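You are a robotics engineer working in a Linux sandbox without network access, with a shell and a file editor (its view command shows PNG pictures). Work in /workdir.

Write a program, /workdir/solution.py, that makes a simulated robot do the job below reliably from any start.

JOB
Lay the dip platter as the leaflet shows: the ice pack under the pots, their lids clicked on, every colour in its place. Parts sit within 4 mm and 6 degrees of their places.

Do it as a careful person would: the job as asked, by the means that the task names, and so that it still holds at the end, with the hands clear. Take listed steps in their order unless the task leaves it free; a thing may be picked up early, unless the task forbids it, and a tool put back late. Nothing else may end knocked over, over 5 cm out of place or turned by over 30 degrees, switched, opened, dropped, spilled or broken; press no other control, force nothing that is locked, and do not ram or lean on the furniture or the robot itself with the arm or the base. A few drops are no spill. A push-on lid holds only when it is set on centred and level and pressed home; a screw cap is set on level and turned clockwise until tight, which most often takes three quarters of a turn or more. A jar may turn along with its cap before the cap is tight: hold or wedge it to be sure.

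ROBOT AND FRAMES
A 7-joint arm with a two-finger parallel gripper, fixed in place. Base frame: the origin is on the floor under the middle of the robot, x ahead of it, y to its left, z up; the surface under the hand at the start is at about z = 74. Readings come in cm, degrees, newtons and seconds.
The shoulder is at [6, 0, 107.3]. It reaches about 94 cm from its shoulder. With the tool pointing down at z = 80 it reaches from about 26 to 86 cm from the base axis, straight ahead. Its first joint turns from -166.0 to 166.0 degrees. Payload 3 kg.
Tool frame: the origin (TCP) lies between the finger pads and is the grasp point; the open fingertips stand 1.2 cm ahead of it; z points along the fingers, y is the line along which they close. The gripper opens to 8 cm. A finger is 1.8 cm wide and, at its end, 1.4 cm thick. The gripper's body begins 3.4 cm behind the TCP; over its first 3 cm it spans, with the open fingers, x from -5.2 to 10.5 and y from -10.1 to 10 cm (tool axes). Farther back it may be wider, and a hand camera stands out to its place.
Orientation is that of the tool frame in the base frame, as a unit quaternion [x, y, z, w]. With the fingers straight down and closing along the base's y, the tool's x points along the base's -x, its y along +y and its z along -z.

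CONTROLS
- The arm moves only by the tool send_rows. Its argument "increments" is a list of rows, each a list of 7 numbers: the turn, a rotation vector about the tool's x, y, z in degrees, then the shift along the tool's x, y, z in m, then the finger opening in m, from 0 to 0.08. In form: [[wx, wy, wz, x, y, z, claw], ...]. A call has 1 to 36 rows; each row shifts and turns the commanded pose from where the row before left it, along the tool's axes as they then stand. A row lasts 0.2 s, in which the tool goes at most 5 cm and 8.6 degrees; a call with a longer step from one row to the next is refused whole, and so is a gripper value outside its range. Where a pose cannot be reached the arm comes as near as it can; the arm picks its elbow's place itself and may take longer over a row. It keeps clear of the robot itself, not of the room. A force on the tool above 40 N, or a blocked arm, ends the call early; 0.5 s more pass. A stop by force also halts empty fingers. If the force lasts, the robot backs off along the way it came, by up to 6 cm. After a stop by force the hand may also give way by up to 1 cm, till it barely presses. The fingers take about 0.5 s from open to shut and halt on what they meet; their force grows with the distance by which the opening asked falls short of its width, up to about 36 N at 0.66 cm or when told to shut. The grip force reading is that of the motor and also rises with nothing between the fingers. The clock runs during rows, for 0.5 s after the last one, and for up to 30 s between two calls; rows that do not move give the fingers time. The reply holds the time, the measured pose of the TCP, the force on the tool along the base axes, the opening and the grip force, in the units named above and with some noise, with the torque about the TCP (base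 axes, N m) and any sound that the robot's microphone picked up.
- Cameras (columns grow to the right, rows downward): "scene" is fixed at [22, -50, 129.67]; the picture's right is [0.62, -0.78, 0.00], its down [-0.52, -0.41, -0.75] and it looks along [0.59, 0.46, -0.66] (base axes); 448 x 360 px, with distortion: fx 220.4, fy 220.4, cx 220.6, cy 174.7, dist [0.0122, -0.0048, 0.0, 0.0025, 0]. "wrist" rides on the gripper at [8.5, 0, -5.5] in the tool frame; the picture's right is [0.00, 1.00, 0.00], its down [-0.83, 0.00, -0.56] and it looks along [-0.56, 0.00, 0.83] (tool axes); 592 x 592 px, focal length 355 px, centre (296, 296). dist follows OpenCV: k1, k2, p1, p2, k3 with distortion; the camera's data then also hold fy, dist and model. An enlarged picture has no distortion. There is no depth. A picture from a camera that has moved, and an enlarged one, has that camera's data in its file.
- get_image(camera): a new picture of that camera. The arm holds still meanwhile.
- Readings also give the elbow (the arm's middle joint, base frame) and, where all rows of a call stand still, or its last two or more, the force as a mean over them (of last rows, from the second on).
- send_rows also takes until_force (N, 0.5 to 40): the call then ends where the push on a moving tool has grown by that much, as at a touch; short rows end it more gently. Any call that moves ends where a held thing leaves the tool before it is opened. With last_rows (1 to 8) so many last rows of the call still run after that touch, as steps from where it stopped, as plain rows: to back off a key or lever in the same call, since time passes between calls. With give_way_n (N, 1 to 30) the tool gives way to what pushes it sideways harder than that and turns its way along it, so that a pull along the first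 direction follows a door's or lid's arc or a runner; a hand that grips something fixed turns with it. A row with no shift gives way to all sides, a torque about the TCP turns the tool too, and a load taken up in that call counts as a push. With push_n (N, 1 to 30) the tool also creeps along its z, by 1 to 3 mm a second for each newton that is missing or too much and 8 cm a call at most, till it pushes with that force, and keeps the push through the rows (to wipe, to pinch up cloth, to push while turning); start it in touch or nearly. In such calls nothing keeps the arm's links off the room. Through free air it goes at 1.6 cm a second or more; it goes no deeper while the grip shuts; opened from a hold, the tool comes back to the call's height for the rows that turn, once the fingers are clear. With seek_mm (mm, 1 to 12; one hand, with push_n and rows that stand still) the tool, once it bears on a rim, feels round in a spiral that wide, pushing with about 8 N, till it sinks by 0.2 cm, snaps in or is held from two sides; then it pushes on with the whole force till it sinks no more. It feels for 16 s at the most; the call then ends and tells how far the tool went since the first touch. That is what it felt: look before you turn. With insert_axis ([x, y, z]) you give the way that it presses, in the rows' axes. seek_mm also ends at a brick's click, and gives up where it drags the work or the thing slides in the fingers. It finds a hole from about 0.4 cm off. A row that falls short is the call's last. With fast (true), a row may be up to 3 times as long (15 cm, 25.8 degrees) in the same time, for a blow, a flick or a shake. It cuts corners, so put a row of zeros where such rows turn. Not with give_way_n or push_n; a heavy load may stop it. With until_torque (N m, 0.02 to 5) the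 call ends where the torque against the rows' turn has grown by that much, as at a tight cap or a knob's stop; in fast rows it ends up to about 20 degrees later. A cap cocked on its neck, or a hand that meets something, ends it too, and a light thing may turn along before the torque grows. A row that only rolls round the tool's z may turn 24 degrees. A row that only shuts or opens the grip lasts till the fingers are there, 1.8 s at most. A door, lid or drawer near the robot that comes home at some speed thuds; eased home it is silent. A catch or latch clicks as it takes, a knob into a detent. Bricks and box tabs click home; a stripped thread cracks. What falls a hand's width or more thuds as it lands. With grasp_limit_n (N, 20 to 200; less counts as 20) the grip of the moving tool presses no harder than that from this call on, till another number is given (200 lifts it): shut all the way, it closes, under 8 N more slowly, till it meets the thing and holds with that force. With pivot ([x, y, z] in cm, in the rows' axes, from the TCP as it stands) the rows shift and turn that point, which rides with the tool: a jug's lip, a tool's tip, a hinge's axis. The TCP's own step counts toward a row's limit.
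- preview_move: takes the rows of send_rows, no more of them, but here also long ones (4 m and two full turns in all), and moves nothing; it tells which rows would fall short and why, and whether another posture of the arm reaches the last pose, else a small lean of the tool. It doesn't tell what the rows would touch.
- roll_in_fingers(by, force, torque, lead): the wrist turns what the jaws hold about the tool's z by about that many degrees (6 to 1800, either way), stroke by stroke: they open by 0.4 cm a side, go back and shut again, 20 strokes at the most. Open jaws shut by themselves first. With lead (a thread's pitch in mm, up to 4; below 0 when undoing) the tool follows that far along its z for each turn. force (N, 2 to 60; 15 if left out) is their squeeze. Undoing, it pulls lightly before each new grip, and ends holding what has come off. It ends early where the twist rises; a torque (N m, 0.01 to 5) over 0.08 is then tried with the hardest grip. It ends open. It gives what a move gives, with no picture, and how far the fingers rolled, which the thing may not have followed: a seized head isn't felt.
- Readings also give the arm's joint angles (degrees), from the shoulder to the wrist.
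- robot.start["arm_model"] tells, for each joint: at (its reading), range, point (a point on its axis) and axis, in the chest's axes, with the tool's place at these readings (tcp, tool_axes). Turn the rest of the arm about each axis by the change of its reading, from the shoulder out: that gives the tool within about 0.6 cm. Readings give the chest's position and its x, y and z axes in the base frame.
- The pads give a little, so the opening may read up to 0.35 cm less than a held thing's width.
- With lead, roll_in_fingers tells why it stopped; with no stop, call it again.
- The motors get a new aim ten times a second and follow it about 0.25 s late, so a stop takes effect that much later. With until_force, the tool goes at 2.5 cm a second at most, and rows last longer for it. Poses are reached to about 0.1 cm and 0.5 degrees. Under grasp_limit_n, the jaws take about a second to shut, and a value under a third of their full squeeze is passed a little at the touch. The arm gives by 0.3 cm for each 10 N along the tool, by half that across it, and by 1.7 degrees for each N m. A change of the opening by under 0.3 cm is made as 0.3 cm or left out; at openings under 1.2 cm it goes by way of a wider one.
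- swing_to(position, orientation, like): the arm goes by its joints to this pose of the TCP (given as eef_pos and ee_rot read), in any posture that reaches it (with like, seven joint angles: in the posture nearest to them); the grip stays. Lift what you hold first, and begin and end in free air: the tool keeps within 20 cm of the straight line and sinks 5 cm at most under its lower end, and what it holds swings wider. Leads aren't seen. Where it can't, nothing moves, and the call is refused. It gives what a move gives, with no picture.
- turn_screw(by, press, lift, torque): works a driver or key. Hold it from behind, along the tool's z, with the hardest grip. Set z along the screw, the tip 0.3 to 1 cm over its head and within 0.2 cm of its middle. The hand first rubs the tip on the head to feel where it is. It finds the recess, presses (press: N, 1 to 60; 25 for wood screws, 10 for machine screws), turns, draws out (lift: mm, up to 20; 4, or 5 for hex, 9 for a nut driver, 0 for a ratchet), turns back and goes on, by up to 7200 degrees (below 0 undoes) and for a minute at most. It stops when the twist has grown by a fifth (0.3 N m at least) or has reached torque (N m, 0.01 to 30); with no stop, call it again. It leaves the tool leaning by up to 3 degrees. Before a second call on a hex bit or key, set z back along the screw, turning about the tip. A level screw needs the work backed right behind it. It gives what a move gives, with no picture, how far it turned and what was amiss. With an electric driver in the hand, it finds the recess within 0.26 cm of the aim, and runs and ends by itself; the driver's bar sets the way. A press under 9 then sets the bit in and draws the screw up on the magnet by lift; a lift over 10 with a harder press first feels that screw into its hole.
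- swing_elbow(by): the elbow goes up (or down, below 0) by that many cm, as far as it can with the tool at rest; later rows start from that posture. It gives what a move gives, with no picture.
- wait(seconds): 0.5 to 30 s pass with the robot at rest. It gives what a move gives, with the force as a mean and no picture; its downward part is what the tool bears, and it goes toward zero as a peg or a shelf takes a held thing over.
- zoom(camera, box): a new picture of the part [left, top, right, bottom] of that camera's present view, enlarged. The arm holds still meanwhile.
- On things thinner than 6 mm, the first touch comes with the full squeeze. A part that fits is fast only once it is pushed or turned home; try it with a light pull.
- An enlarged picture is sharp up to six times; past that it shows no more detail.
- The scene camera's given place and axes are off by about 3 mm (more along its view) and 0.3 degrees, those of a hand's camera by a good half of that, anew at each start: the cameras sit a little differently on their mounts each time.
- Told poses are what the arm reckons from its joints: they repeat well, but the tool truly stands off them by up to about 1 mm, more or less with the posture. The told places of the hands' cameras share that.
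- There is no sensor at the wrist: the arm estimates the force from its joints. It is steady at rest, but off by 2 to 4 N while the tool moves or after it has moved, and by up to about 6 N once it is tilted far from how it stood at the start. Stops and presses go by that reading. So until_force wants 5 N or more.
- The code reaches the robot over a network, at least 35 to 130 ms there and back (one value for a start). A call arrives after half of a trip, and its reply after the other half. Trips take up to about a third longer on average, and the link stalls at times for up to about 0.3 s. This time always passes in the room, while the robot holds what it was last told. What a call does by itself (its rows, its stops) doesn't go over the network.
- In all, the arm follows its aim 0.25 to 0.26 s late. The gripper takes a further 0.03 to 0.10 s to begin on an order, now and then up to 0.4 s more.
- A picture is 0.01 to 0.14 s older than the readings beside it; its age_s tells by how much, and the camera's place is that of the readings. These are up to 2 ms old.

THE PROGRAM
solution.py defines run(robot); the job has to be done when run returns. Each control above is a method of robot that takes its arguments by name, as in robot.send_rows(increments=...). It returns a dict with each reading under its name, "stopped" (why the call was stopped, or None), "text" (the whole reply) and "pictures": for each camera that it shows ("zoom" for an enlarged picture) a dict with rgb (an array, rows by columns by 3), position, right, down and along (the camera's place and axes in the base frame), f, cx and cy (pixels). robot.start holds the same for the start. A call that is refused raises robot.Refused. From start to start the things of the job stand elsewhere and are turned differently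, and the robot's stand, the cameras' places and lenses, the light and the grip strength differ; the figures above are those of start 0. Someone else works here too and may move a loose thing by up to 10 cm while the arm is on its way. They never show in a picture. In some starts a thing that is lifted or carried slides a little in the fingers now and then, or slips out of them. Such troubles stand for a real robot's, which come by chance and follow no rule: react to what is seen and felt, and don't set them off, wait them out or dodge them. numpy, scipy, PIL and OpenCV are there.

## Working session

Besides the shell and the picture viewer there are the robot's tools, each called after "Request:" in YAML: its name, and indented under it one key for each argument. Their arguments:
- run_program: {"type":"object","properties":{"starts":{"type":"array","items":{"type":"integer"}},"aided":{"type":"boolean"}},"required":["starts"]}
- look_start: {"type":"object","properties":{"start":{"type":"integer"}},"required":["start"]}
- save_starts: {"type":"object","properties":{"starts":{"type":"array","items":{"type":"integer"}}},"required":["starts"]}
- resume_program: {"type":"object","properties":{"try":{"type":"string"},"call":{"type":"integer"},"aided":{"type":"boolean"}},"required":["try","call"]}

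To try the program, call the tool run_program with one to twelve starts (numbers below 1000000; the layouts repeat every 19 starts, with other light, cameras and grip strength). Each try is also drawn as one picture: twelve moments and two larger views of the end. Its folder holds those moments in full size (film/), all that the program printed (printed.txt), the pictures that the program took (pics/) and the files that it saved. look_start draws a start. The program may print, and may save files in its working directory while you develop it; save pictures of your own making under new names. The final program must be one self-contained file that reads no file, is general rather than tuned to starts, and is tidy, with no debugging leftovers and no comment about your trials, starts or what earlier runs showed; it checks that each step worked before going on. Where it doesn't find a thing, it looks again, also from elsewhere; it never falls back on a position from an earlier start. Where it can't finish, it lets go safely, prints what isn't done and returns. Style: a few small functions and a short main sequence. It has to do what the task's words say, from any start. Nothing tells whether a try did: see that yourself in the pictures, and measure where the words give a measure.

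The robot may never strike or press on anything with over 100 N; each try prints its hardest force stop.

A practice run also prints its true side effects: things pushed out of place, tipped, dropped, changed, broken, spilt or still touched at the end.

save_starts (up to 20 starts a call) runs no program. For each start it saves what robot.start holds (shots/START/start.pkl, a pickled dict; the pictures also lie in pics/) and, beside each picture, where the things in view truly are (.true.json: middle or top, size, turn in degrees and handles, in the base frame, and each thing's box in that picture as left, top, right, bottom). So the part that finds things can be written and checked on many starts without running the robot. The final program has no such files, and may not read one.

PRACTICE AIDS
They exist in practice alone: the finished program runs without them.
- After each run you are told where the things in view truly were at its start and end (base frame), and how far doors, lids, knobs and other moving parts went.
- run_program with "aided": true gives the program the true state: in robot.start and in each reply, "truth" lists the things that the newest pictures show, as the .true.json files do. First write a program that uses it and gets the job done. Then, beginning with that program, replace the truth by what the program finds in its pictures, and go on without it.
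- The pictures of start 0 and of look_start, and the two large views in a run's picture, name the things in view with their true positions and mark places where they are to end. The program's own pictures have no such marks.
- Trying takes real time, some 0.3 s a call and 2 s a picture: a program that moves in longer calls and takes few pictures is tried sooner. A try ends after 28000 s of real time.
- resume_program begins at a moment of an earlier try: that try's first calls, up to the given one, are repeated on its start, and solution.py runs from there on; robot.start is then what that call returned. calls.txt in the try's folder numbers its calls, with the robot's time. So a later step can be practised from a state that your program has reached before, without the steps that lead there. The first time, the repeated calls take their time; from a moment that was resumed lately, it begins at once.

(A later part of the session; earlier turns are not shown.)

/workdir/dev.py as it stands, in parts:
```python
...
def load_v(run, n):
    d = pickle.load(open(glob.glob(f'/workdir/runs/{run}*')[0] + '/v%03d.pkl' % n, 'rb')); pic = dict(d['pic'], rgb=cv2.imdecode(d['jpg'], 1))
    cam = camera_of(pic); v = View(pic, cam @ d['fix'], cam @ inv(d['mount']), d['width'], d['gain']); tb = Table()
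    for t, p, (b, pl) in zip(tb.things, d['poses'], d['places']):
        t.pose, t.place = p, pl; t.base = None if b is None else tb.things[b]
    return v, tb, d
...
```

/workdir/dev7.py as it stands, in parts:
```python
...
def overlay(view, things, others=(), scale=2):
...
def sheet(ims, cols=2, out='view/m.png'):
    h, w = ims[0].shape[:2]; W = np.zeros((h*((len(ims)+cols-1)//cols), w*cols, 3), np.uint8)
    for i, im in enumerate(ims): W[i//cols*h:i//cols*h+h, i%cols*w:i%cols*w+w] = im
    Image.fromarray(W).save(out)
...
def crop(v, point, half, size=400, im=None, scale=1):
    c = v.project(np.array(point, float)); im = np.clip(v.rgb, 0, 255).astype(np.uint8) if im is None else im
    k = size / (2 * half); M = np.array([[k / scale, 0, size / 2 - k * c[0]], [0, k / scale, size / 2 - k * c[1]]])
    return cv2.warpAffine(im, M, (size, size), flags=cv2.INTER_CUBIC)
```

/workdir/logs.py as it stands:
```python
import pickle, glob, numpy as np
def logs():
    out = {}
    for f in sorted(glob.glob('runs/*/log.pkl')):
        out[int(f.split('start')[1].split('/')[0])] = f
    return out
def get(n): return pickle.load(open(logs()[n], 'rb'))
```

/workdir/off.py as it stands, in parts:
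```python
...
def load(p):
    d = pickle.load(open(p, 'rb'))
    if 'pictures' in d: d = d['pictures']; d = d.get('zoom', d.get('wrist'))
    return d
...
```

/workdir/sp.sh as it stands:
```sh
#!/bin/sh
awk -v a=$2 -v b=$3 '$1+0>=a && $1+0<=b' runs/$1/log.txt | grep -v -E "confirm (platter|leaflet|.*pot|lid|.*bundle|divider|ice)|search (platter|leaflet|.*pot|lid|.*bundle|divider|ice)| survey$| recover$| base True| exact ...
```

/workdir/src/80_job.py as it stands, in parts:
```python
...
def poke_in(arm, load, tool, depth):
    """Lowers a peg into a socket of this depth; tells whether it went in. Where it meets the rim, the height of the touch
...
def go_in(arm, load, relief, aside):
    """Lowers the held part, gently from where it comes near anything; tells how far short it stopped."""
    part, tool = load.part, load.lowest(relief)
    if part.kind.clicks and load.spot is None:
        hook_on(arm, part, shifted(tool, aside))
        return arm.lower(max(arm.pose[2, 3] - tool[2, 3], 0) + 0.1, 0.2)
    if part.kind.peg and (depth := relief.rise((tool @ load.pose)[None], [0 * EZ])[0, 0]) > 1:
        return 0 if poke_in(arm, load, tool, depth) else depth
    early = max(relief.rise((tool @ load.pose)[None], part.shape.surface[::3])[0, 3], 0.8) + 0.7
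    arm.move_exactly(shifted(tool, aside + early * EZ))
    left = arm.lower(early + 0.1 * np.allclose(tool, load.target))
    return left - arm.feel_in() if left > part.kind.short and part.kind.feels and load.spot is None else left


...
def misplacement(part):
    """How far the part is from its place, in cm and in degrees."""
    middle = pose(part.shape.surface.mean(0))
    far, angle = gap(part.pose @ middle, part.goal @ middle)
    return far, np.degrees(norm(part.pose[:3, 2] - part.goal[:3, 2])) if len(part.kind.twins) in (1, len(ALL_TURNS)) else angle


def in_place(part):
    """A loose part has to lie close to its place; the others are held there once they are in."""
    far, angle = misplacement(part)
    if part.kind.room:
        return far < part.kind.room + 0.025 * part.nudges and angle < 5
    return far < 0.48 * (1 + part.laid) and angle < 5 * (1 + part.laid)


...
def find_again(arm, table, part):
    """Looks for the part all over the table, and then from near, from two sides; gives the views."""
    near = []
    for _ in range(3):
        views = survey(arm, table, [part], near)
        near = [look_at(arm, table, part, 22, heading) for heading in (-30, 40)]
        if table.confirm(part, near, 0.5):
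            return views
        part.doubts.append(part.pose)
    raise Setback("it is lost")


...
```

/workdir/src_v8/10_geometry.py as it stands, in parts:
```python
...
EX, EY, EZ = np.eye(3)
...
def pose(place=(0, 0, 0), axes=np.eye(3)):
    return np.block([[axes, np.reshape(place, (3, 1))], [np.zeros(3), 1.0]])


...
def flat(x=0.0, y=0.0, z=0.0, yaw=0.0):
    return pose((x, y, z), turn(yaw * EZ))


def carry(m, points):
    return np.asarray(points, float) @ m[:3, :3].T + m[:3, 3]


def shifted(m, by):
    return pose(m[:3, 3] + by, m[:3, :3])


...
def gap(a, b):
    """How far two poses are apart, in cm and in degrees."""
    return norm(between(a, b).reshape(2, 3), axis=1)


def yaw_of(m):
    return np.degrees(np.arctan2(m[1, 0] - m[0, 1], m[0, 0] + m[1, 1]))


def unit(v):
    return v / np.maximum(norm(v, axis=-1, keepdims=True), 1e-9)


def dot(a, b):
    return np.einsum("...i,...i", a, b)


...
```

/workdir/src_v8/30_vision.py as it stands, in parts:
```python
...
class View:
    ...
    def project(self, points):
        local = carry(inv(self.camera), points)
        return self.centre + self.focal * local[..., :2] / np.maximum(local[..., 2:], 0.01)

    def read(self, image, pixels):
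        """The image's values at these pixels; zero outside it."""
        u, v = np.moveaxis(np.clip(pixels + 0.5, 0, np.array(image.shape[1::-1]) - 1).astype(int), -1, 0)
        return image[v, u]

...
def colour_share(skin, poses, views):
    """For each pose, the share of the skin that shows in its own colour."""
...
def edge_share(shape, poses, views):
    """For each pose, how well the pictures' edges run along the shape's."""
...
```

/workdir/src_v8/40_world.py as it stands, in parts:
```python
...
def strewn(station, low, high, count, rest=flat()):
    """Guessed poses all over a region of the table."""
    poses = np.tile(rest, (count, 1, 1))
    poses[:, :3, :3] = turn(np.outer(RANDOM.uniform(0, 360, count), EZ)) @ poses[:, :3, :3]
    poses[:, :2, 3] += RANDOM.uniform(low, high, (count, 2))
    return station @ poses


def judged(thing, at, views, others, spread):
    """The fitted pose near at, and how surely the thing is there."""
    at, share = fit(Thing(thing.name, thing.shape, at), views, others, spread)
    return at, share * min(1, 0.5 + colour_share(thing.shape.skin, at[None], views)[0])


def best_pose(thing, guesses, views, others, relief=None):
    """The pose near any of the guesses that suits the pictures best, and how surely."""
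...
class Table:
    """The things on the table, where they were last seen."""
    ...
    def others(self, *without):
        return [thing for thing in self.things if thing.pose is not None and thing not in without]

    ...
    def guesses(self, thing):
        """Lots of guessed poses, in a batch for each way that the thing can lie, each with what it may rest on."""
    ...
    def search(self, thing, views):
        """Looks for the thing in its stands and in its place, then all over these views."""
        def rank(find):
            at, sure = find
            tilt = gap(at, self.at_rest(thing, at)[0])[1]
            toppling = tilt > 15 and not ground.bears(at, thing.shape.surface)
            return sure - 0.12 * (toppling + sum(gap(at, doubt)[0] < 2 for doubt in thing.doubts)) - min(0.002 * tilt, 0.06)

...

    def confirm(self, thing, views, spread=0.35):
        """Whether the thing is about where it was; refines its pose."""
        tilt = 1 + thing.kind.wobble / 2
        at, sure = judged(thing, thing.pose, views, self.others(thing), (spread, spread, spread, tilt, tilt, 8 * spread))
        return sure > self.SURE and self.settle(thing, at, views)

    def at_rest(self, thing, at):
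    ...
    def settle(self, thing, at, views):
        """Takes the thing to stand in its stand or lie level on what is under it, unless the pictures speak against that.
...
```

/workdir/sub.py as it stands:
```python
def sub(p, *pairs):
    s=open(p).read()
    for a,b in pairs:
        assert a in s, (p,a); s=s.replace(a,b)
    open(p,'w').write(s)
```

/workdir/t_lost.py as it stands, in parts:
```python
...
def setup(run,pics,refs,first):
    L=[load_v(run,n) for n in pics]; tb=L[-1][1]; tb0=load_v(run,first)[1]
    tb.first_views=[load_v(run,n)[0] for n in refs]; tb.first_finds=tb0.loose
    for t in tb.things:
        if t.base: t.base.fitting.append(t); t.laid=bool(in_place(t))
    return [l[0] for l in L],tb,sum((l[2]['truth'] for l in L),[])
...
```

```bash
cd /workdir && python - <<'EOF'
exec(open('sub.py').read())
sub('src/80_job.py',("poke_in(arm, load, tool, depth) else depth","poke_in(arm, load, shifted(tool, aside / 2), depth) else depth"))
EOF
cat > t_ph.py <<'EOF'
import sys; ARGS=sys.argv[1:]; sys.argv=['x','y']
exec(open('t_lost.py').read())
for run in ARGS:
    L=open(glob.glob(f'runs/{run}*')[0]+'/log.txt').read().split('\n'); last=None; done=0
    for i,l in enumerate(L):
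        if l.endswith(' survey'): last=int(l.split()[0])
        if ' search spoon' in l and last and last>12 and int(l.split()[0])==last+6:
            n=last+6; last=None
            if done>=9: break
            done+=1
            vs,tb,T=setup(run,range(n-5,n+1),range(4,10),11); S=[t for t in T if 'spoon' in t['name']]
            far=lambda k: min(norm(carry(tb.things[k].pose,5.6*EZ)-t['centre']) for t in S) + 0.5*(abs(tb.things[k].pose[2,2])<0.99) + 0.3*(not in_place(tb.things[k]))
            th=tb.things[max((11,12),key=far)]; th.laid=False; J.clear(); r=tb.search(th,vs)
            e=min(norm(carry(th.pose,5.6*EZ)-t['centre']) for t in S)
            was=l.split('search spoon ')[1]
            print(run[-3:],n,r,'best %.2f'%max(J),'err %.1f'%e if r else '','low z %.0f'%min(t['centre'][2] for t in S),'| was',was[:5],'FAR' if 'true far' in was else '',flush=True)
EOF
(python t_ph.py 036_start107 036_start108 > /tmp/a.txt 2>&1 &  python t_ph.py 036_start109 036_start110 > /tmp/b.txt 2>&1; wait); cat /tmp/a.txt /tmp/b.txt
```

```text
107 67 False best 0.35  low z 0 | was False FAR
107 83 False best 0.35  low z 0 | was False FAR
107 97 False best 0.39  low z 0 | was False FAR
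107 111 False best 0.33  low z 0 | was False FAR
107 129 True best 0.63 err 77.6 low z 0 | was True  FAR
107 155 True best 0.66 err 67.5 low z 0 | was True  FAR
107 181 True best 0.61 err 67.5 low z 0 | was True  FAR
107 207 True best 0.59 err 67.0 low z 0 | was True  FAR
107 233 True best 0.65 err 67.4 low z 0 | was True  FAR
108 51 True best 0.61 err 0.1 low z 76 | was True  
108 62 True best 0.68 err 0.2 low z 74 | was True  
108 72 True best 0.57 err 0.1 low z 74 | was True  
108 82 True best 0.58 err 0.1 low z 74 | was True  
108 94 False best 0.21  low z 0 | was False FAR
108 108 False best 0.27  low z 0 | was False FAR
108 122 False best 0.26  low z 0 | was False FAR
108 136 False best 0.36  low z 0 | was False FAR
108 150 False best 0.27  low z 0 | was False FAR
109 76 True best 0.82 err 0.2 low z 80 | was True  
109 97 True best 0.74 err 0.1 low z 75 | was True  
109 108 True best 0.78 err 0.1 low z 76 | was True  
109 118 True best 0.78 err 0.1 low z 75 | was True  
109 134 True best 0.76 err 0.1 low z 75 | was True  
109 144 True best 0.74 err 0.1 low z 75 | was True  
109 170 True best 0.84 err 0.1 low z 75 | was True  
109 205 True best 0.73 err 0.1 low z 75 | was True  
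110 69 True best 0.57 err 5.8 low z 80 | was True  
110 100 True best 0.59 err 5.8 low z 80 | was True  
110 123 True best 0.77 err 0.5 low z 76 | was True  
110 134 True best 0.79 err 0.1 low z 75 | was True  
110 150 True best 0.68 err 0.4 low z 74 | was True  
110 167 True best 0.54 err 0.3 low z 76 | was True  
110 175 True best 0.55 err 0.3 low z 76 | was True  
110 185 True best 0.56 err 0.3 low z 76 | was True  
110 193 True best 0.57 err 0.2 low z 76 | was True  
```

```bash
cd /workdir && grep -n "aside / 2" src/80_job.py && cat > t_ph2.py <<'EOF'
import sys; sys.argv=['x','y']
exec(open('t_lost.py').read())
ims=[]
for run,n in ('036_start107',129),('036_start107',155),('036_start110',69),('036_start110',100):
    vs,tb,T=setup(run,range(n-5,n+1),range(4,10),11); S=[t for t in T if 'spoon' in t['name']]
    far=lambda k: min(norm(carry(tb.things[k].pose,5.6*EZ)-t['centre']) for t in S) + 0.5*(abs(tb.things[k].pose[2,2])<0.99) + 0.3*(not in_place(tb.things[k]))
    th=tb.things[max((11,12),key=far)]; th.laid=False; J.clear(); r=tb.search(th,vs); c=carry(th.pose,5.6*EZ)
    print(run,n,J,carry(inv(tb.boards.pose),c),{(tuple(carry(inv(tb.boards.pose),t['centre']).round()),t['tilt']) for t in S})
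    best=sorted(vs,key=lambda v:norm(v.project(c)-296))[:2]
    for v in best: ims.append(crop(v,c,110,380,overlay(v,[th],tb.others(th)),2))
sheet(ims,4)
EOF
python t_ph2.py | sed 's/np.float64//g'
```

```text
144:        return 0 if poke_in(arm, load, shifted(tool, aside / 2), depth) else depth
036_start107 129 [0.18, 0.0, 0.17, 0.17, 0.49, 0.54, 0.57, 0.54, 0.62, 0.48, 0.45, 0.24, 0.42, 0.37, 0.47, 0.52, 0.49, 0.49, 0.42, 0.63, 0.49, 0.44, 0.65, 0.62, 0.39, 0.48, 0.42, 0.5, 0.45, 0.53, 0.44] [-26.95  25.43   5.61] {(((8.0), (-42.0), (6.0)), 0), (((-46.0), (-67.0), (-73.0)), 90)}
036_start107 155 [0.18, 0.0, 0.14, 0.52, 0.49, 0.25, 0.61, 0.56, 0.24, 0.49, 0.39, 0.47, 0.46, 0.46, 0.42, 0.44, 0.56, 0.51, 0.44, 0.44, 0.52, 0.49, 0.6, 0.59, 0.44, 0.47, 0.46, 0.46, 0.5, 0.63, 0.42] [-25.38  16.34   5.59] {(((8.0), (-42.0), (6.0)), 0), (((-46.0), (-68.0), (-74.0)), 90)}
036_start110 69 [0.0, 0.5, 0.17, 0.49, 0.3, 0.53, 0.34, 0.49, 0.6, 0.48, 0.15, 0.59, 0.14, 0.6, 0.14, 0.21, 0.61, 0.56, 0.44, 0.2, 0.45, 0.41, 0.19, 0.5, 0.3, 0.57, 0.43, 0.51, 0.55] [ 12.55 -44.04   3.65] {(((8.0), (-42.0), (6.0)), 0), (((1.0), (-42.0), (6.0)), 0)}
036_start110 100 [0.0, 0.42, 0.15, 0.4, 0.52, 0.44, 0.49, 0.4, 0.6, 0.59, 0.55, 0.24, 0.47, 0.55, 0.53, 0.27, 0.53, 0.55, 0.41, 0.25, 0.18, 0.21, 0.45, 0.58, 0.51, 0.43, 0.26, 0.15, 0.55] [ 12.42 -44.11   3.12] {(((8.0), (-42.0), (6.0)), 5), (((1.0), (-42.0), (6.0)), 0)}
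```

View /workdir/view/m.png

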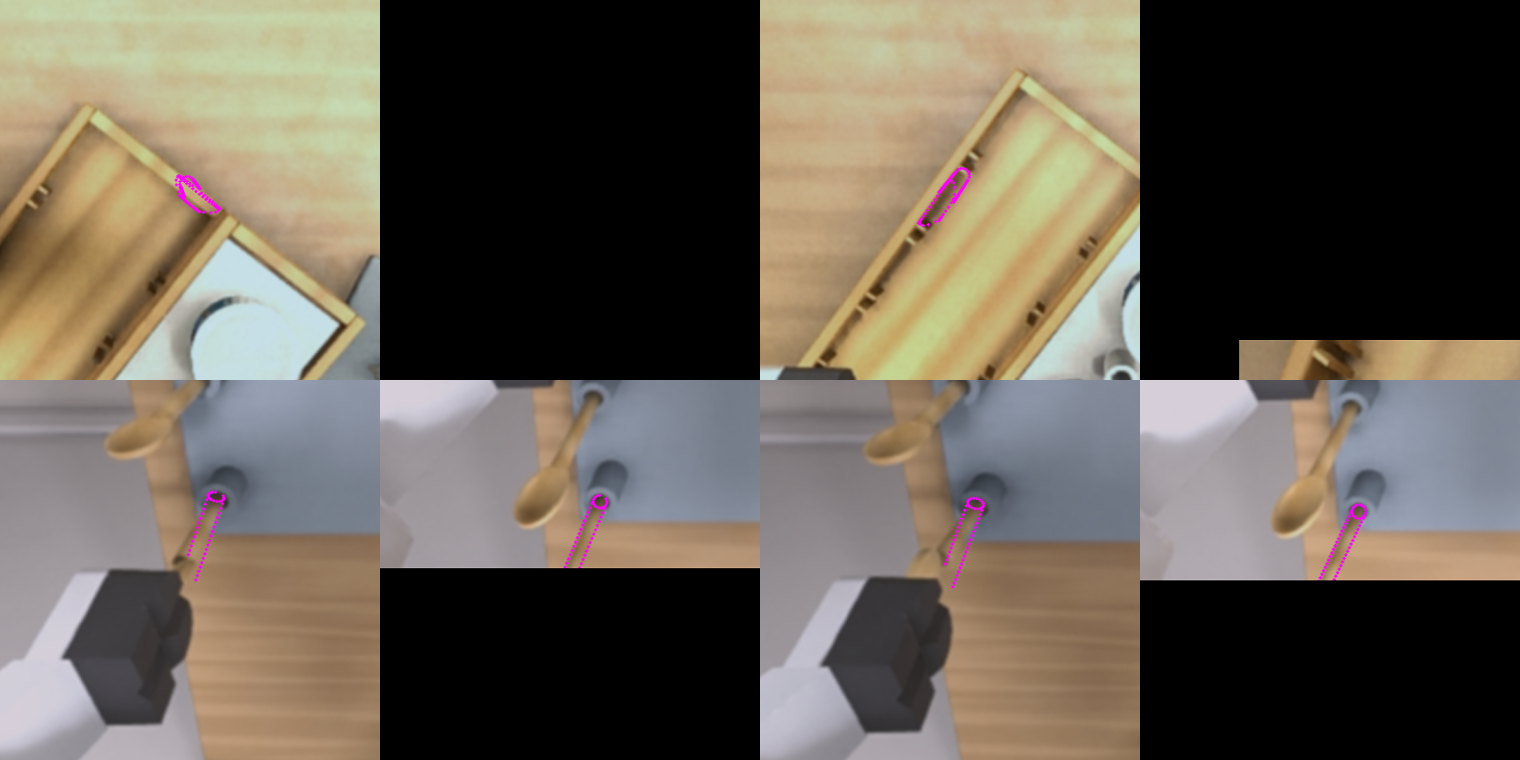

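```bash
cd /workdir && cat > t_cf.py <<'EOF'
from dev import *
R={}
for run in sys.argv[1:]:
    d0=glob.glob(f'runs/{run}*')[0]; L=open(d0+'/log.txt').read().split('\n'); last=-99
    for l in L:
        if ' search spoon True' in l: last=int(l.split()[0])
        if ' confirm spoon True' in l:
            n=int(l.split()[0])
            if not os.path.exists(d0+'/v%03d.pkl'%(n+1)) or n==last: continue
            near=n==last+2
            vs=[load_v(run,m) for m in ((n-1,n) if near else (n,))]; tb=load_v(run,n+1)[1]
            p=np.array(l.split('] [')[1].split(']')[0].split(),float)
            th=min(tb.things[11:13],key=lambda t:norm(carry(inv(tb.boards.pose),t.pose[:3,3])-p))
            if norm(carry(inv(tb.boards.pose),th.pose[:3,3])-p)>0.3: continue
            T=[t for x in vs for t in x[2]['truth'] if 'spoon' in t['name']]
            e=min([norm(carry(th.pose,5.6*EZ)-t['centre']) for t in T]+[99])
            q=judged(th,th.pose,[x[0] for x in vs],tb.others(th),(0.3,0.3,0.3,4,4,3))[1]
            R.setdefault(('near' if near else 'hover','true' if e<0.7 else 'off' if e<3 else 'FALSE','up' if th.pose[2,2]>0.98 else 'lying'),[]).append(round(float(q),2))
pickle.dump(R,open('/tmp/cf_%s.pkl'%sys.argv[1],'wb'))
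EOF
(python t_cf.py 036_start107 036_start108 032_start59 032_start60 032_start61 033_start69 > /tmp/a.txt 2>&1 &  python t_cf.py 036_start109 036_start110 032_start62 033_start64 033_start66 033_start68 > /tmp/b.txt 2>&1; wait); tail -3 /tmp/a.txt /tmp/b.txt; python - <<'EOF'
import pickle,glob,numpy as np
R={}
for f in glob.glob('/tmp/cf_*.pkl'):
    for k,v in pickle.load(open(f,'rb')).items(): R.setdefault(k,[]).extend(v)
for k in sorted(R): v=sorted(R[k]); print(k,len(v),v if len(v)<14 else (v[:8],'median',np.median(v),v[-3:]))
EOF
```

```text
('hover', 'FALSE', 'lying') 26 ([0.0, 0.0, 0.0, 0.0, 0.0, 0.0, 0.0, 0.0], 'median', np.float64(0.0), [0.38, 0.54, 0.54])
('hover', 'FALSE', 'up') 2 [0.49, 0.49]
('hover', 'off', 'lying') 6 [0.0, 0.0, 0.0, 0.46, 0.68, 0.8]
('hover', 'off', 'up') 4 [0.0, 0.0, 0.53, 0.75]
('hover', 'true', 'lying') 92 ([0.0, 0.0, 0.0, 0.0, 0.0, 0.0, 0.0, 0.27], 'median', np.float64(0.725), [0.91, 0.92, 0.92])
('hover', 'true', 'up') 224 ([0.0, 0.0, 0.0, 0.0, 0.0, 0.0, 0.0, 0.0], 'median', np.float64(0.53), [0.87, 0.87, 0.88])
('near', 'FALSE', 'lying') 14 ([0.22, 0.25, 0.31, 0.38, 0.41, 0.44, 0.44, 0.44], 'median', np.float64(0.44), [0.54, 0.55, 0.55])
('near', 'FALSE', 'up') 6 [0.0, 0.0, 0.0, 0.29, 0.3, 0.37]
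('near', 'off', 'lying') 6 [0.38, 0.42, 0.44, 0.45, 0.45, 0.53]
('near', 'true', 'lying') 56 ([0.0, 0.0, 0.0, 0.51, 0.54, 0.61, 0.63, 0.63], 'median', np.float64(0.73), [0.86, 0.86, 0.87])
('near', 'true', 'up') 93 ([0.0, 0.0, 0.0, 0.0, 0.0, 0.0, 0.0, 0.0], 'median', np.float64(0.0), [0.86, 0.87, 0.87])tail: option used in invalid context -- 3
```

```bash
cd /workdir && cat > /tmp/e4.py <<'EOF'
exec(open('sub.py').read())
sub('src/40_world.py',
 ("    def confirm(self, thing, views, spread=0.35):","    def confirm(self, thing, views, spread=0.35, least=SURE):"),
 ("        return sure > self.SURE and self.settle(thing, at, views)\n","        return sure > least and self.settle(thing, at, views)\n"),
 ("            return sure - 0.12 * (toppling + sum(","            seated = any(gap(at, self.boards.pose @ seat)[0] < 0.5 for seat in thing.kind.seats)\n            return sure + 0.12 * (seated - toppling - sum("))
sub('src/80_job.py',("        if table.confirm(part, near, 0.5):\n","        if table.confirm(part, near, 0.5, 0.5 if part.kind.peg else table.SURE):      # wooden edges are easily taken for a spoon\n"))
EOF
python /tmp/e4.py; grep -n "seated" src/40_world.py; cat t_first.py; cat > t_std.py <<'EOF'
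from dev import *
for run in sys.argv[1:]:
    d0=glob.glob(f'runs/{run}*')[0]; L=open(d0+'/log.txt').read().split('\n'); out=[]
    for i,l in enumerate(L):
        if ' confirm spoon True' in l and ('plan spoon' in L[i+1] or any('CHECK spoon' in x for x in L[i+1:i+3])):
            n=int(l.split()[0]); v,tb,d=load_v(run,n)
            p=np.array(l.split('] [')[1].split(']')[0].split(),float)
            th=min(tb.things[11:13],key=lambda t:norm(carry(inv(tb.boards.pose),t.pose[:3,3])-p))
            q=judged(th,th.pose,[v],tb.others(th),(0.3,0.3,0.3,4,4,3))[1]; tb.confirm(th,[v],0.5 if 'plan' in L[i+1] else 0.25)
            e=min((carry(th.pose,5.6*EZ)-t['centre'] for t in d['truth'] if 'spoon' in t['name']),key=norm)
            out.append('%s q%.2f e%.2f off%.2f/%.0f'%('H' if 'plan' in L[i+1] else 'C',q,norm(e),*((0,0) if 'plan' in L[i+1] else misplacement(th))))
    print(run,' | '.join(out[:4]))
EOF
python t_std.py 035_start103 035_start104 035_start105 035_start106 030_start58 030_start84 022_start42 022_start43 026_start50
```

```text
110:            seated = any(gap(at, self.boards.pose @ seat)[0] < 0.5 for seat in thing.kind.seats)
111:            return sure + 0.12 * (seated - toppling - sum(gap(at, doubt)[0] < 2 for doubt in thing.doubts)) - min(0.002 * tilt, 0.06)
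# replay the first survey of stored runs and compare with the truth
import sys; sys.argv.append('x'); exec(open('t_lost.py').read())
for run in sys.argv[1:-1]:
    t0=time.time(); L=[load_v(run,n) for n in (2,4,5,6,7,8,9)]; vs=[l[0] for l in L]; T=sum((l[2]['truth'] for l in L),[]); tb=Table(); tb.boards.pose=load_v(run,10)[1].boards.pose; out=[]; sc=[]
    for t in tb.things[1:]:
        J.clear()
        if not tb.search(t,vs): out.append('MISSING %s %s'%(t.name,J)); continue
        sc.append(max(J[-2:]))
        c=[u for u in T if TN.get(u['name'],u['name'].replace(' dip',''))==t.name]
        if c:
            mid=carry(t.pose,(0,0,H.get(t.name,5.2 if 'pot' in t.name else 3.45)/2)); e=min(norm(mid-u['centre']) for u in c)
            if e>0.5: out.append('%s %.2f %s'%(t.name,e,J))
    print(run,'%.0fs'%(time.time()-t0),' '.join('%d'%(100*s) for s in sc),out,flush=True)
035_start103 H q0.63 e0.13 off0.00/0 | C q0.67 e0.10 off0.13/0 | H q0.76 e0.15 off0.00/0 | C q0.83 e0.16 off0.05/0
035_start104 H q0.65 e0.07 off0.00/0 | C q0.70 e0.16 off0.16/0 | H q0.62 e0.04 off0.00/0 | C q0.65 e0.16 off0.18/0
035_start105 H q0.62 e0.09 off0.00/0 | C q0.72 e0.03 off0.16/0 | H q0.69 e0.23 off0.00/0 | C q0.77 e0.18 off0.15/0
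035_start106 H q0.63 e0.04 off0.00/0 | C q0.67 e0.10 off0.13/0 | H q0.61 e0.05 off0.00/0 | C q0.64 e0.09 off0.03/0
030_start58 H q0.66 e0.11 off0.00/0 | C q0.69 e0.15 off0.13/0 | H q0.65 e0.10 off0.00/0 | C q0.69 e0.13 off0.04/0
030_start84 H q0.66 e0.11 off0.00/0 | C q0.66 e0.13 off0.07/0 | H q0.84 e0.14 off0.00/0 | C q0.78 e0.04 off0.01/0
022_start42 H q0.66 e0.15 off0.00/0 | C q0.67 e0.12 off0.10/0 | H q0.61 e0.15 off0.00/0 | C q0.64 e0.13 off0.11/0
022_start43 H q0.64 e0.17 off0.00/0 | C q0.68 e0.12 off0.11/0 | H q0.63 e0.18 off0.00/0 | C q0.63 e0.20 off0.18/0
026_start50 H q0.59 e0.15 off0.00/0 | H q0.63 e0.02 off0.00/0 | H q0.61 e0.19 off0.00/0 | H q0.36 e2.08 off0.00/0
```

```bash
cd /workdir && (python t_first.py 035_start103 035_start105 036_start107 033_start64 > /tmp/a.txt 2>&1 &  python t_first.py 035_start104 035_start106 036_start110 033_start66 > /tmp/b.txt 2>&1; wait); cat /tmp/a.txt /tmp/b.txt | cut -c1-200; ./sp.sh 036_start109 96 146 | cut -c1-125 | head -48
```

```text
Traceback (most recent call last):
  File "/workdir/t_first.py", line 7, in <module>
    if not tb.search(t,vs): out.append('MISSING %s %s'%(t.name,J)); continue
           ~~~~~~~~~^^^^^^
  File "/workdir/src/40_world.py", line 126, in search
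    return any(self.settle(thing, at, views) for at, sure in sorted(found, key=rank, reverse=True) if sure > self.SURE + 0.1)
                                                             ~~~~~~^^^^^^^^^^^^^^^^^^^^^^^^^^^^^^^
  File "/workdir/src/40_world.py", line 111, in rank
    return sure + 0.12 * (seated - toppling - sum(gap(at, doubt)[0] < 2 for doubt in thing.doubts)) - min(0.002 * tilt, 0.06)
                          ~~~~~~~^~~~~~~~~~
TypeError: numpy boolean subtract, the `-` operator, is not supported, use the bitwise_xor, the `^` operator, or the logical_xor function instead.
Traceback (most recent call last):
  File "/workdir/t_first.py", line 7, in <module>
    if not tb.search(t,vs): out.append('MISSING %s %s'%(t.name,J)); continue
           ~~~~~~~~~^^^^^^
  File "/workdir/src/40_world.py", line 126, in search
    return any(self.settle(thing, at, views) for at, sure in sorted(found, key=rank, reverse=True) if sure > self.SURE + 0.1)
                                                             ~~~~~~^^^^^^^^^^^^^^^^^^^^^^^^^^^^^^^
  File "/workdir/src/40_world.py", line 111, in rank
    return sure + 0.12 * (seated - toppling - sum(gap(at, doubt)[0] < 2 for doubt in thing.doubts)) - min(0.002 * tilt, 0.06)
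                          ~~~~~~~^~~~~~~~~~
TypeError: numpy boolean subtract, the `-` operator, is not supported, use the bitwise_xor, the `^` operator, or the logical_xor function instead.
 97 search spoon True [..0.7] [ -5.83 -11.06 1.25] ERR [ 0.03 -0. -0.05] yaw 1.1 tilt 90/90
 99 confirm spoon True [0.74, 0.75, 0.72] [ -5.83 -11.05 1.25] ERR [ 0.05 0.01 -0.05] yaw 0.9 tilt 90/90 
 99 confirm spoon True [..0.61] [ 7.97 -42.03 0.8 ] ERR [0.05 0.05 0. ] yaw 0.0 tilt 0/0 
 99 plan spoon PARK pick [-56. 0. -0.] put [-60. -0. -0.] open 2.5
101 confirm spoon True [0.76, 0.75, 0.69] [ -5.86 -11.08 1.25] ERR [ 0.04 -0.02 -0.05] yaw 0.8 tilt 90/90 
101 plan spoon PARK pick [-56. 0. -0.] put [-60. -0. -0.] open 2.5
102 !! put_down it slipped out of the fingers
102 send_rows None thud F [0.0, 0.3, 1.6] w 1.32 [-5.72 -9.07 7.96]
108 search spoon True [..0.45] [ -4.92 -12.24 1.19] ERR [-0.03 0.19 0.08] yaw -9.2 tilt 80/81
110 confirm spoon True [0.69, 0.68, 0.49] [ -4.81 -12.4 1.18] ERR [0.01 0.02 0.02] yaw -6.8 tilt 80/81 
110 confirm spoon True [..0.68] [ 7.98 -42.03 0.8 ] ERR [0.06 0.06 0.01] yaw 0.0 tilt 0/0 
110 plan spoon PARK pick [111. -38. -21.] put [-45. -27. -27.] open 4.4
112 confirm spoon True [0.69, 0.68, 0.55] [ -4.74 -12.4 1.19] ERR [ 0.01 -0.01 0.03] yaw -6.1 tilt 80/81 
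112 plan spoon PARK pick [112. -37. -22.] put [-45. -27. -27.] open 4.4
118 search spoon True [..0.74] [ -4.27 -13.31 1.25] ERR [ 0.03 0. -0.03] yaw 0.1 tilt 90/90
120 confirm spoon True [0.76, 0.76, 0.74] [ -4.21 -13.29 1.25] ERR [ 0.06 0.02 -0.04] yaw 0.4 tilt 90/90 
120 confirm spoon True [..0.64] [ 7.97 -42.03 0.8 ] ERR [0.06 0.06 0.02] yaw 0.1 tilt 0/0 
120 plan spoon PARK pick [74. 0. 0.] put [60. -0. -0.] open 2.5
122 confirm spoon True [0.7, 0.69, 0.71] [ -3.93 -13.2 1.25] ERR [ 0.17 0.06 -0.04] yaw 2.3 tilt 90/90 
122 plan spoon PARK pick [106. -22. -6.] put [ 90. -23. -0.] open 1.4
124 confirm spoon True [0.78, 0.8, 0.78] [ -4.32 -13.35 1.25] ERR [-0. -0.03 -0.04] yaw 0.0 tilt 90/90 
124 plan spoon PARK pick [74. -0. 0.] put [60. -0. -0.] open 3.0
126 confirm spoon True [0.68, 0.67, 0.69] [ -3.94 -13.2 1.25] ERR [ 0.16 0.06 -0.04] yaw 2.3 tilt 90/90 
126 plan spoon PARK pick [106. -22. -6.] put [ 90. -23. -0.] open 1.4
128 confirm spoon True [0.79, 0.79, 0.75] [ -4.3 -13.33 1.25] ERR [-0. -0.02 -0.04] yaw 0.2 tilt 90/90 
128 plan spoon PARK pick [74. 0. 0.] put [60. -0. -0.] open 3.0
128 !! hover_over it does not keep still
134 search spoon True [..0.73] [ -4.32 -13.32 1.25] ERR [ 0.02 -0. -0.05] yaw -0.1 tilt 90/90
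136 confirm spoon True [0.79, 0.79, 0.8] [ -4.26 -13.29 1.25] ERR [ 0.05 0.02 -0.05] yaw 0.2 tilt 90/90 
136 confirm spoon True [..0.67] [ 7.97 -42.01 0.8 ] ERR [0.05 0.08 0.01] yaw 0.1 tilt 0/0 
136 plan spoon PARK pick [74. -0. 0.] put [60. -0. -0.] open 2.5
138 confirm spoon True [0.74, 0.74, 0.71] [ -4.29 -13.29 1.25] ERR [ 0.01 0.02 -0.05] yaw 0.3 tilt 90/90 
138 plan spoon PARK pick [74. 0. 0.] put [60. -0. -0.] open 2.5
144 search spoon True [..0.66] [ -5.09 -12.75 1.25] ERR [ 0.1 -0.01 -0.06] yaw -0.8 tilt 90/90
146 confirm spoon True [0.73, 0.73, 0.67] [ -5.06 -12.76 1.25] ERR [ 0.1 -0.01 -0.06] yaw -0.5 tilt 90/90 
146 confirm spoon True [..0.64] [ 7.99 -42.02 0.8 ] ERR [0.07 0.07 0. ] yaw 0.1 tilt 0/0 
146 plan spoon PARK pick [73. 14. -4.] put [90. 15. -0.] open 2.9
```

```bash
cd /workdir && sed -i 's/seated = any(gap/seated = sum(gap/' src/40_world.py && (python t_first.py 035_start103 035_start105 036_start107 033_start64 > /tmp/a.txt 2>&1 &  python t_first.py 035_start104 035_start106 036_start110 033_start66 > /tmp/b.txt 2>&1; wait); cat /tmp/a.txt /tmp/b.txt | cut -c1-200; ./build.sh dev "spoon=1,slide=0.6,cycles=3,limit=2600"
```

```text
035_start103 100s 80 74 86 87 68 69 67 78 80 83 74 63 87 84 80 69 66 71 63 72 75 ['lid 7.55 [0.76, 0.76, 0.8]', 'lid 14.99 [0.79, 0.78, 0.83]']
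035_start105 99s 78 71 87 89 64 70 68 78 75 78 73 62 86 84 72 70 75 69 66 76 70 []
036_start107 95s 75 68 66 66 69 71 67 84 83 79 78 64 74 71 70 67 72 68 73 74 72 []
033_start64 92s 78 73 84 79 64 65 60 79 87 85 72 68 83 72 69 60 64 61 69 75 60 ['lid 7.39 [0.79, 0.85, 0.85]']
035_start104 101s 77 66 78 76 64 69 72 77 78 75 64 61 80 78 73 67 66 61 71 68 70 []
035_start106 106s 69 70 78 68 56 66 49 74 73 73 60 48 74 80 72 73 69 56 56 67 66 ['lid 7.49 [0.74, 0.74, 0.74, 0.74, 0.74]', 'lid 14.92 [0.74, 0.73, 0.73]']
036_start110 104s 72 71 80 74 57 65 68 82 79 78 69 67 80 67 65 62 61 61 72 69 66 []
033_start66 90s 74 66 80 80 66 71 70 77 77 77 73 65 82 76 75 74 67 69 73 74 66 []
undefined set()
unused {'__init__', '__getattr__'}
1816 solution.py
```

Request:
run_program:
  starts: [111,112,113,114]
  aided: true

```text
start 111: the program ran to its end; ended at 282 s after 106 calls; force stops 0; side effects: none; picture: runs/037_start111/film.png
truly, at the start (base frame, cm): bamboo platter middle [68.1, 15.5, 76.4], turned -90.0 degrees; ice pack middle [66.7, 46.0, 75.7], turned -90.0 degrees; pot holder middle [75.5, 46.0, 77.2], turned -90.0 degrees; blue dip pot middle [75.9, -5.0, 77.4], turned -90.0 degrees; green dip pot middle [79.3, -11.5, 77.4], turned -176.0 degrees; red dip pot middle [81.9, -22.1, 77.0], turned 123.0 degrees; dip spoon middle [76.1, -26.5, 80.4], turned -90.0 degrees; dip spoon middle [68.6, -26.5, 80.4], turned -90.0 degrees; white divider middle [60.5, 52.5, 76.2], turned -90.0 degrees; white divider middle [60.5, 39.5, 76.2], turned -90.0 degrees; white divider middle [56.5, 52.5, 76.2], turned -90.0 degrees; white divider middle [56.5, 39.5, 76.2], turned -90.0 degrees; carrot bundle middle [43.9, -21.2, 75.7], turned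 -148.0 degrees; cucumber bundle middle [58.7, -26.0, 76.5], turned -90.0 degrees; red pepper bundle middle [48.2, -11.8, 75.7], turned 77.0 degrees; white radish bundle middle [58.7, -4.0, 76.5], turned -90.0 degrees
truly, at the end (base frame, cm): bamboo platter middle [68.1, 15.5, 76.4], turned -90.0 degrees; ice pack middle [66.7, 46.0, 75.7], turned -90.0 degrees; pot holder middle [75.5, 46.0, 77.2], turned -90.0 degrees; blue dip pot middle [75.9, -5.0, 77.4], turned -90.0 degrees; green dip pot middle [79.3, -11.5, 77.4], turned -176.0 degrees; red dip pot middle [81.9, -22.1, 77.0], turned 123.0 degrees; dip spoon middle [76.1, -26.5, 80.4], turned -90.0 degrees; dip spoon middle [68.6, -26.5, 80.4], turned -90.0 degrees; white divider middle [60.5, 52.5, 76.2], turned -90.0 degrees; white divider middle [60.5, 39.5, 76.2], turned -90.0 degrees; white divider middle [56.5, 52.5, 76.2], turned -90.0 degrees; white divider middle [56.5, 39.5, 76.2], turned -90.0 degrees; carrot bundle middle [43.9, -21.2, 75.7], turned -148.0 degrees; cucumber bundle middle [58.7, -26.0, 76.5], turned -90.0 degrees; red pepper bundle middle [48.2, -11.8, 75.7], turned 77.0 degrees; white radish bundle middle [58.7, -4.0, 76.5], turned -90.0 degrees
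Not finished: the platter was not found. Not laid: ice pack, pot holder, green pot, blue pot, red pot, lid, lid, lid, spoon, spoon, divider, divider, divider, divider, carrot bundle, cucumber bundle, pepper bundle, radish bundle, corn bundle.
pics 21 calls 106 real 980

start 112: the program ran to its end; ended at 2683 s after 1551 calls; force stops 1, the hardest at 40 N; side effects: none; picture: runs/037_start112/film.png
truly, at the start (base frame, cm): bamboo platter middle [68.1, 15.5, 76.4], turned -90.0 degrees; ice pack middle [66.7, 46.0, 75.7], turned -90.0 degrees; pot holder middle [75.5, 46.0, 77.2], turned -90.0 degrees; blue dip pot middle [75.9, -5.0, 77.4], turned -90.0 degrees; green dip pot middle [79.7, -15.3, 77.4], turned -161.0 degrees; red dip pot middle [82.1, -22.5, 77.0], turned 164.0 degrees; dip spoon middle [76.1, -26.5, 80.4], turned -90.0 degrees; dip spoon middle [68.6, -26.5, 80.4], turned -90.0 degrees; white divider middle [60.5, 52.5, 76.2], turned -90.0 degrees; white divider middle [60.5, 39.5, 76.2], turned -90.0 degrees; white divider middle [56.5, 52.5, 76.2], turned -90.0 degrees; white divider middle [56.5, 39.5, 76.2], turned -90.0 degrees; carrot bundle middle [58.7, -15.0, 76.5], turned -90.0 degrees; cucumber bundle middle [36.1, -14.3, 75.7], turned 64.0 degrees; red pepper bundle middle [58.7, -9.5, 76.5], turned -90.0 degrees; white radish bundle middle [58.7, -4.0, 76.5], turned -90.0 degrees
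truly, at the end (base frame, cm): bamboo platter middle [68.2, 15.8, 76.4], turned -91.0 degrees; pot holder middle [73.1, 15.7, 79.4], turned -90.0 degrees; blue dip pot middle [73.2, 15.8, 79.2], turned -76.0 degrees; green dip pot middle [73.2, 24.5, 79.2], turned -149.0 degrees; red dip pot middle [73.2, 6.9, 79.2], turned -117.0 degrees; dip spoon middle [76.1, -26.5, 80.4], turned -180.0 degrees; dip spoon middle [73.1, 20.1, 82.2], turned -90.0 degrees; white divider middle [63.7, 23.7, 76.2], turned 179.0 degrees; white divider middle [63.6, 18.5, 76.2], turned 179.0 degrees; white divider middle [63.5, 8.0, 76.2], turned 179.0 degrees; white divider middle [63.5, 13.1, 76.2], turned 179.0 degrees; carrot bundle middle [63.8, 26.2, 76.6], turned -90.0 degrees; cucumber bundle middle [63.7, 20.9, 76.6], turned 89.0 degrees; red pepper bundle middle [63.7, 15.8, 76.5], turned -90.0 degrees; white radish bundle middle [63.6, 10.3, 76.6], turned -91.0 degrees; baby corn bundle middle [63.5, 5.1, 76.6], turned -90.0 degrees
spoon: dropped on purpose
spoon: dropped on purpose
FAILED the spoon is lost
divider: it does not go in
radish bundle: it slipped out of the fingers
radish bundle: the fingers did not close on it
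radish bundle: the fingers did not close on it
radish bundle: the fingers did not close on it
radish bundle: the fingers did not close on it
radish bundle: it is not where it was put
The platter is laid.
pics 286 calls 1551 real 2755

start 113: the program ran to its end; ended at 1552 s after 908 calls; force stops 0; side effects: none; picture: runs/037_start113/film.png
truly, at the start (base frame, cm): bamboo platter middle [68.1, 10.5, 76.4], turned -90.0 degrees; ice pack middle [66.7, 41.0, 75.7], turned -90.0 degrees; pot holder middle [75.5, 41.0, 77.2], turned -90.0 degrees; blue dip pot middle [75.9, -10.0, 77.4], turned -90.0 degrees; green dip pot middle [81.2, -18.7, 77.2], turned -83.0 degrees; red dip pot middle [79.4, -26.0, 77.4], turned -101.0 degrees; dip spoon middle [76.1, -31.5, 80.4], turned -90.0 degrees; dip spoon middle [68.6, -31.5, 80.4], turned -90.0 degrees; white divider middle [60.5, 47.5, 76.2], turned -90.0 degrees; white divider middle [60.5, 34.5, 76.2], turned -90.0 degrees; white divider middle [56.5, 47.5, 76.2], turned -90.0 degrees; white divider middle [56.5, 34.5, 76.2], turned -90.0 degrees; carrot bundle middle [58.7, -20.0, 76.5], turned -90.0 degrees; cucumber bundle middle [54.7, -32.5, 76.5], turned 155.0 degrees; red pepper bundle middle [58.7, -14.5, 76.5], turned -90.0 degrees; white radish bundle middle [58.7, -9.0, 76.5], turned -90.0 degrees
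truly, at the end (base frame, cm): bamboo platter middle [68.2, 10.5, 76.4], turned -90.0 degrees; pot holder middle [73.2, 10.4, 79.4], turned -90.0 degrees; blue dip pot middle [73.2, 10.5, 79.2], turned -79.0 degrees; green dip pot middle [73.2, 19.3, 79.2], turned -143.0 degrees; red dip pot middle [73.4, 1.7, 79.2], turned -148.0 degrees; dip spoon middle [73.2, 14.9, 82.2], turned -90.0 degrees; dip spoon middle [73.1, 6.0, 82.2], turned -89.0 degrees; white divider middle [63.5, 18.5, 76.2], turned -180.0 degrees; white divider middle [63.6, 13.2, 76.2], turned 180.0 degrees; white divider middle [63.6, 2.6, 76.2], turned -180.0 degrees; white divider middle [63.5, 7.8, 76.2], turned -180.0 degrees; carrot bundle middle [63.5, 21.1, 76.6], turned 90.0 degrees; cucumber bundle middle [63.5, 15.7, 76.5], turned 90.0 degrees; red pepper bundle middle [63.6, 10.6, 76.5], turned -90.0 degrees; white radish bundle middle [63.6, 5.3, 76.6], turned -90.0 degrees; baby corn bundle middle [63.6, -0.1, 76.6], turned -88.0 degrees
red pot: it slipped out of the fingers
carrot bundle: it is not where it was
The platter is laid.
pics 151 calls 908 real 1681

start 114: the program ran to its end; ended at 1918 s after 1102 calls; force stops 0; side effects: none; picture: runs/037_start114/film.png
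truly, at the start (base frame, cm): bamboo platter middle [67.8, 5.5, 76.4], turned -90.0 degrees; ice pack middle [66.7, 36.0, 75.7], turned -90.0 degrees; pot holder middle [75.5, 36.0, 77.2], turned -90.0 degrees; blue dip pot middle [75.9, -15.0, 77.4], turned -90.0 degrees; green dip pot middle [75.9, -22.5, 77.4], turned -90.0 degrees; red dip pot middle [79.5, -29.1, 77.4], turned 175.0 degrees; dip spoon middle [76.1, -36.5, 80.4], turned -90.0 degrees; dip spoon middle [68.6, -36.5, 80.4], turned -90.0 degrees; white divider middle [60.5, 42.5, 76.2], turned -90.0 degrees; white divider middle [60.5, 29.5, 76.2], turned -90.0 degrees; white divider middle [56.5, 42.5, 76.2], turned -90.0 degrees; white divider middle [56.5, 29.5, 76.2], turned -90.0 degrees; carrot bundle middle [58.7, -25.0, 76.5], turned -90.0 degrees; cucumber bundle middle [46.6, -31.8, 75.7], turned 118.0 degrees; red pepper bundle middle [58.7, -19.5, 76.5], turned -90.0 degrees; white radish bundle middle [58.7, -14.0, 76.5], turned -90.0 degrees
truly, at the end (base frame, cm): bamboo platter middle [68.1, 5.5, 76.4], turned -90.0 degrees; ice pack middle [72.9, 5.4, 75.7], turned -90.0 degrees; pot holder middle [72.9, 5.6, 79.4], turned -90.0 degrees; blue dip pot middle [73.0, 5.5, 79.2], turned 23.0 degrees; green dip pot middle [73.0, 14.3, 79.2], turned -79.0 degrees; red dip pot middle [73.1, -3.3, 79.2], turned 173.0 degrees; dip spoon middle [73.0, 1.2, 82.2], turned 88.0 degrees; dip spoon middle [72.7, 10.2, 82.2], turned 89.0 degrees; white divider middle [63.4, 8.1, 76.2], turned -180.0 degrees; white divider middle [63.3, 13.4, 76.2], turned -180.0 degrees; white divider middle [63.4, -2.4, 76.2], turned -180.0 degrees; white divider middle [63.3, 2.8, 76.2], turned -180.0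 degrees; carrot bundle middle [63.5, 16.1, 76.5], turned -90.0 degrees; cucumber bundle middle [63.4, 10.8, 76.5], turned 90.0 degrees; red pepper bundle middle [63.3, 5.5, 76.5], turned -90.0 degrees; white radish bundle middle [63.4, 0.2, 76.5], turned -90.0 degrees
spoon: dropped on purpose
spoon: dropped on purpose
The platter is laid.
pics 186 calls 1102 real 1988
```

```bash
cd /workdir && grep -E "search (platter|leaflet)" runs/037_start111/log.txt | cut -c1-170; python - <<'EOF'
from dev import *
ims=[]
for n in (2,5,6,7,12,18):
    v,tb,d=load_v('037_start111',n); ims.append(cv2.resize(np.clip(v.rgb,0,255).astype(np.uint8),(440,440)))
print(d['gain'])
sheet(ims,3)
EOF
```

```text
  9 c39 t70 search platter False [0.71, 0.53, 0.45, 0.1, 0.12, 0.12, 0.12, 0.08] None 
  9 c39 t70 search leaflet False [0.1, 0.15, 0.07, 0.11, 0.05] None 
 15 c70 t151 search platter False [0.1, 0.07, 0.11, 0.13, 0.08] None 
 15 c70 t151 search leaflet False [0.07, 0.11, 0.13, 0.12, 0.08] None 
 21 c104 t248 search platter False [0.08, 0.1, 0.07, 0.08, 0.11] None 
 21 c104 t248 search leaflet False [0.13, 0.09, 0.09, 0.13, 0.13] None 
[0.8  0.77 0.74]
```

View /workdir/view/m.png

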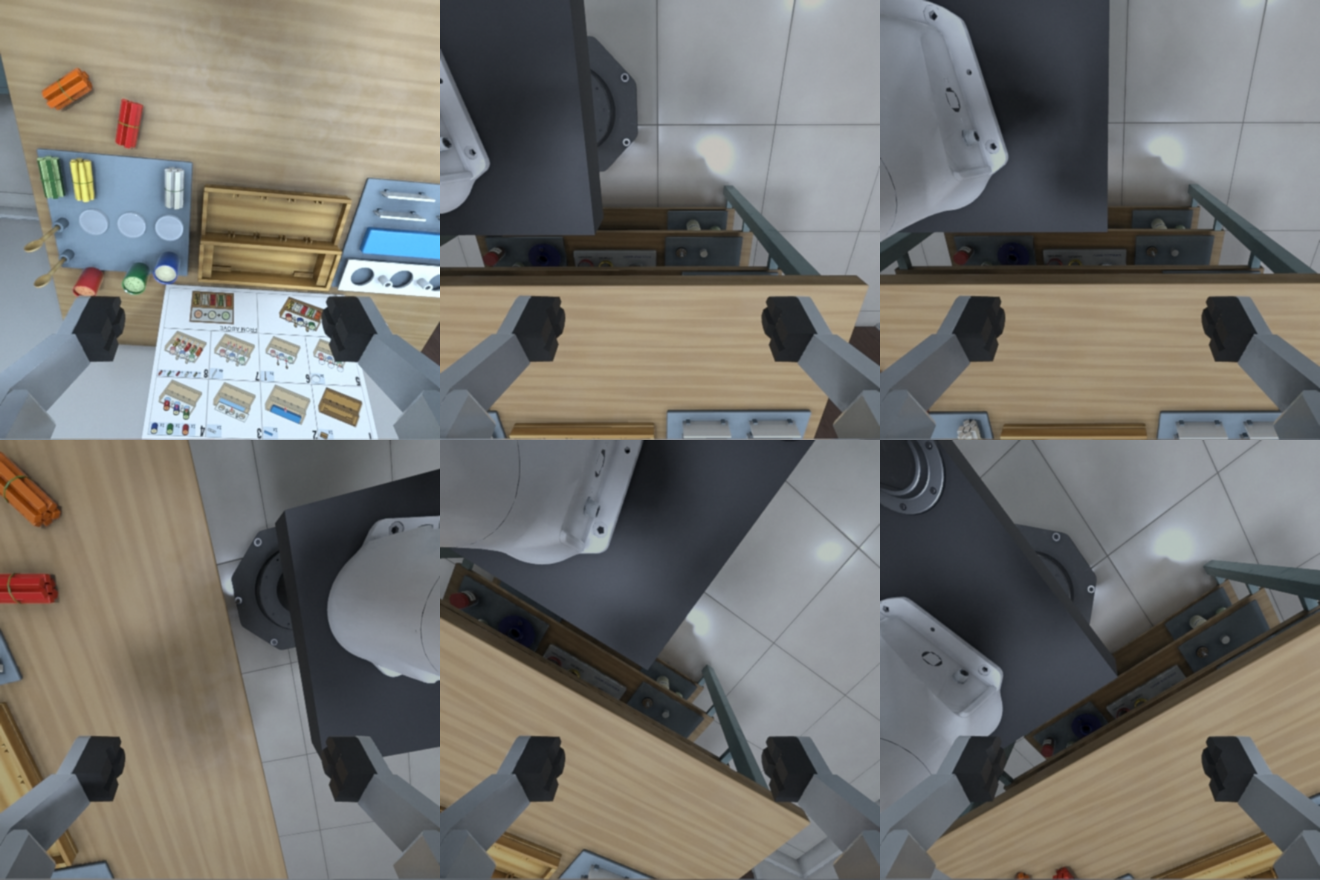

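```bash
cd /workdir && cat > t_bd.py <<'EOF'
from dev import *
_j=judged; J=[]
def judged(*a):
    r=_j(*a); J.append((round(float(r[1]),2),r[0][:2,3].round(),round(yaw_of(r[0])))); return r
run='037_start111'
L=[load_v(run,n) for n in (1,2,3)]; v4,tb4,d4=load_v(run,4); print('was',tb4.boards.pose[:3,3],yaw_of(tb4.boards.pose))
views=[]
for v,tb,d in L:
    v.camera=v.camera@d4['fix']; views.append(v)
b=Table().boards; true=flat(68.1,15.5,74)
for at in true,tb4.boards.pose:
    print('colour',colour_share(b.shape.skin,at[None],views),'halo',colour_share(b.shape.halo,at[None],views),'edge',edge_share(b.shape,at[None],views),judged(b,at,views,[],(0.6,0.6,0.3,0.3,0.3,3))[1])
for k in range(3):
    J.clear(); guesses = strewn(flat(z=74), (15, -70), (90, 80), 200000)
    best_pose(b, guesses[dot(guesses[:, :2, 0], unit(guesses[:, :2, 3])) > 0.6], views, []); print(J)
g=carry(true,b.shape.skin[:24,:3]); v=views[1]; print(cv2.cvtColor(v.read(v.rgb,v.project(g))[None],cv2.COLOR_RGB2HSV)[0][::3])
ims=[]
for v in views:
    b.pose=tb4.boards.pose; ims.append(overlay(v,[b],scale=1))
sheet([cv2.resize(i,(440,440)) for i in ims],3)
EOF
python t_bd.py
```

```text
was [13.75  0.99 75.78] 0.14093155306286528
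colour [0.21] halo [0.48] edge [0.72] 0.49894091694500187
colour [0.6] halo [0.54] edge [0.58] 0.7543348457414036
[]
[]
[]
[[209.26   0.31 161.61]
 [210.02   0.32 147.47]
 [209.04   0.3  187.69]
 [123.09   0.21 174.93]
 [209.32   0.3  210.84]
 [208.99   0.29  95.  ]
 [211.74   0.33 150.91]
 [211.57   0.36 146.08]]
```

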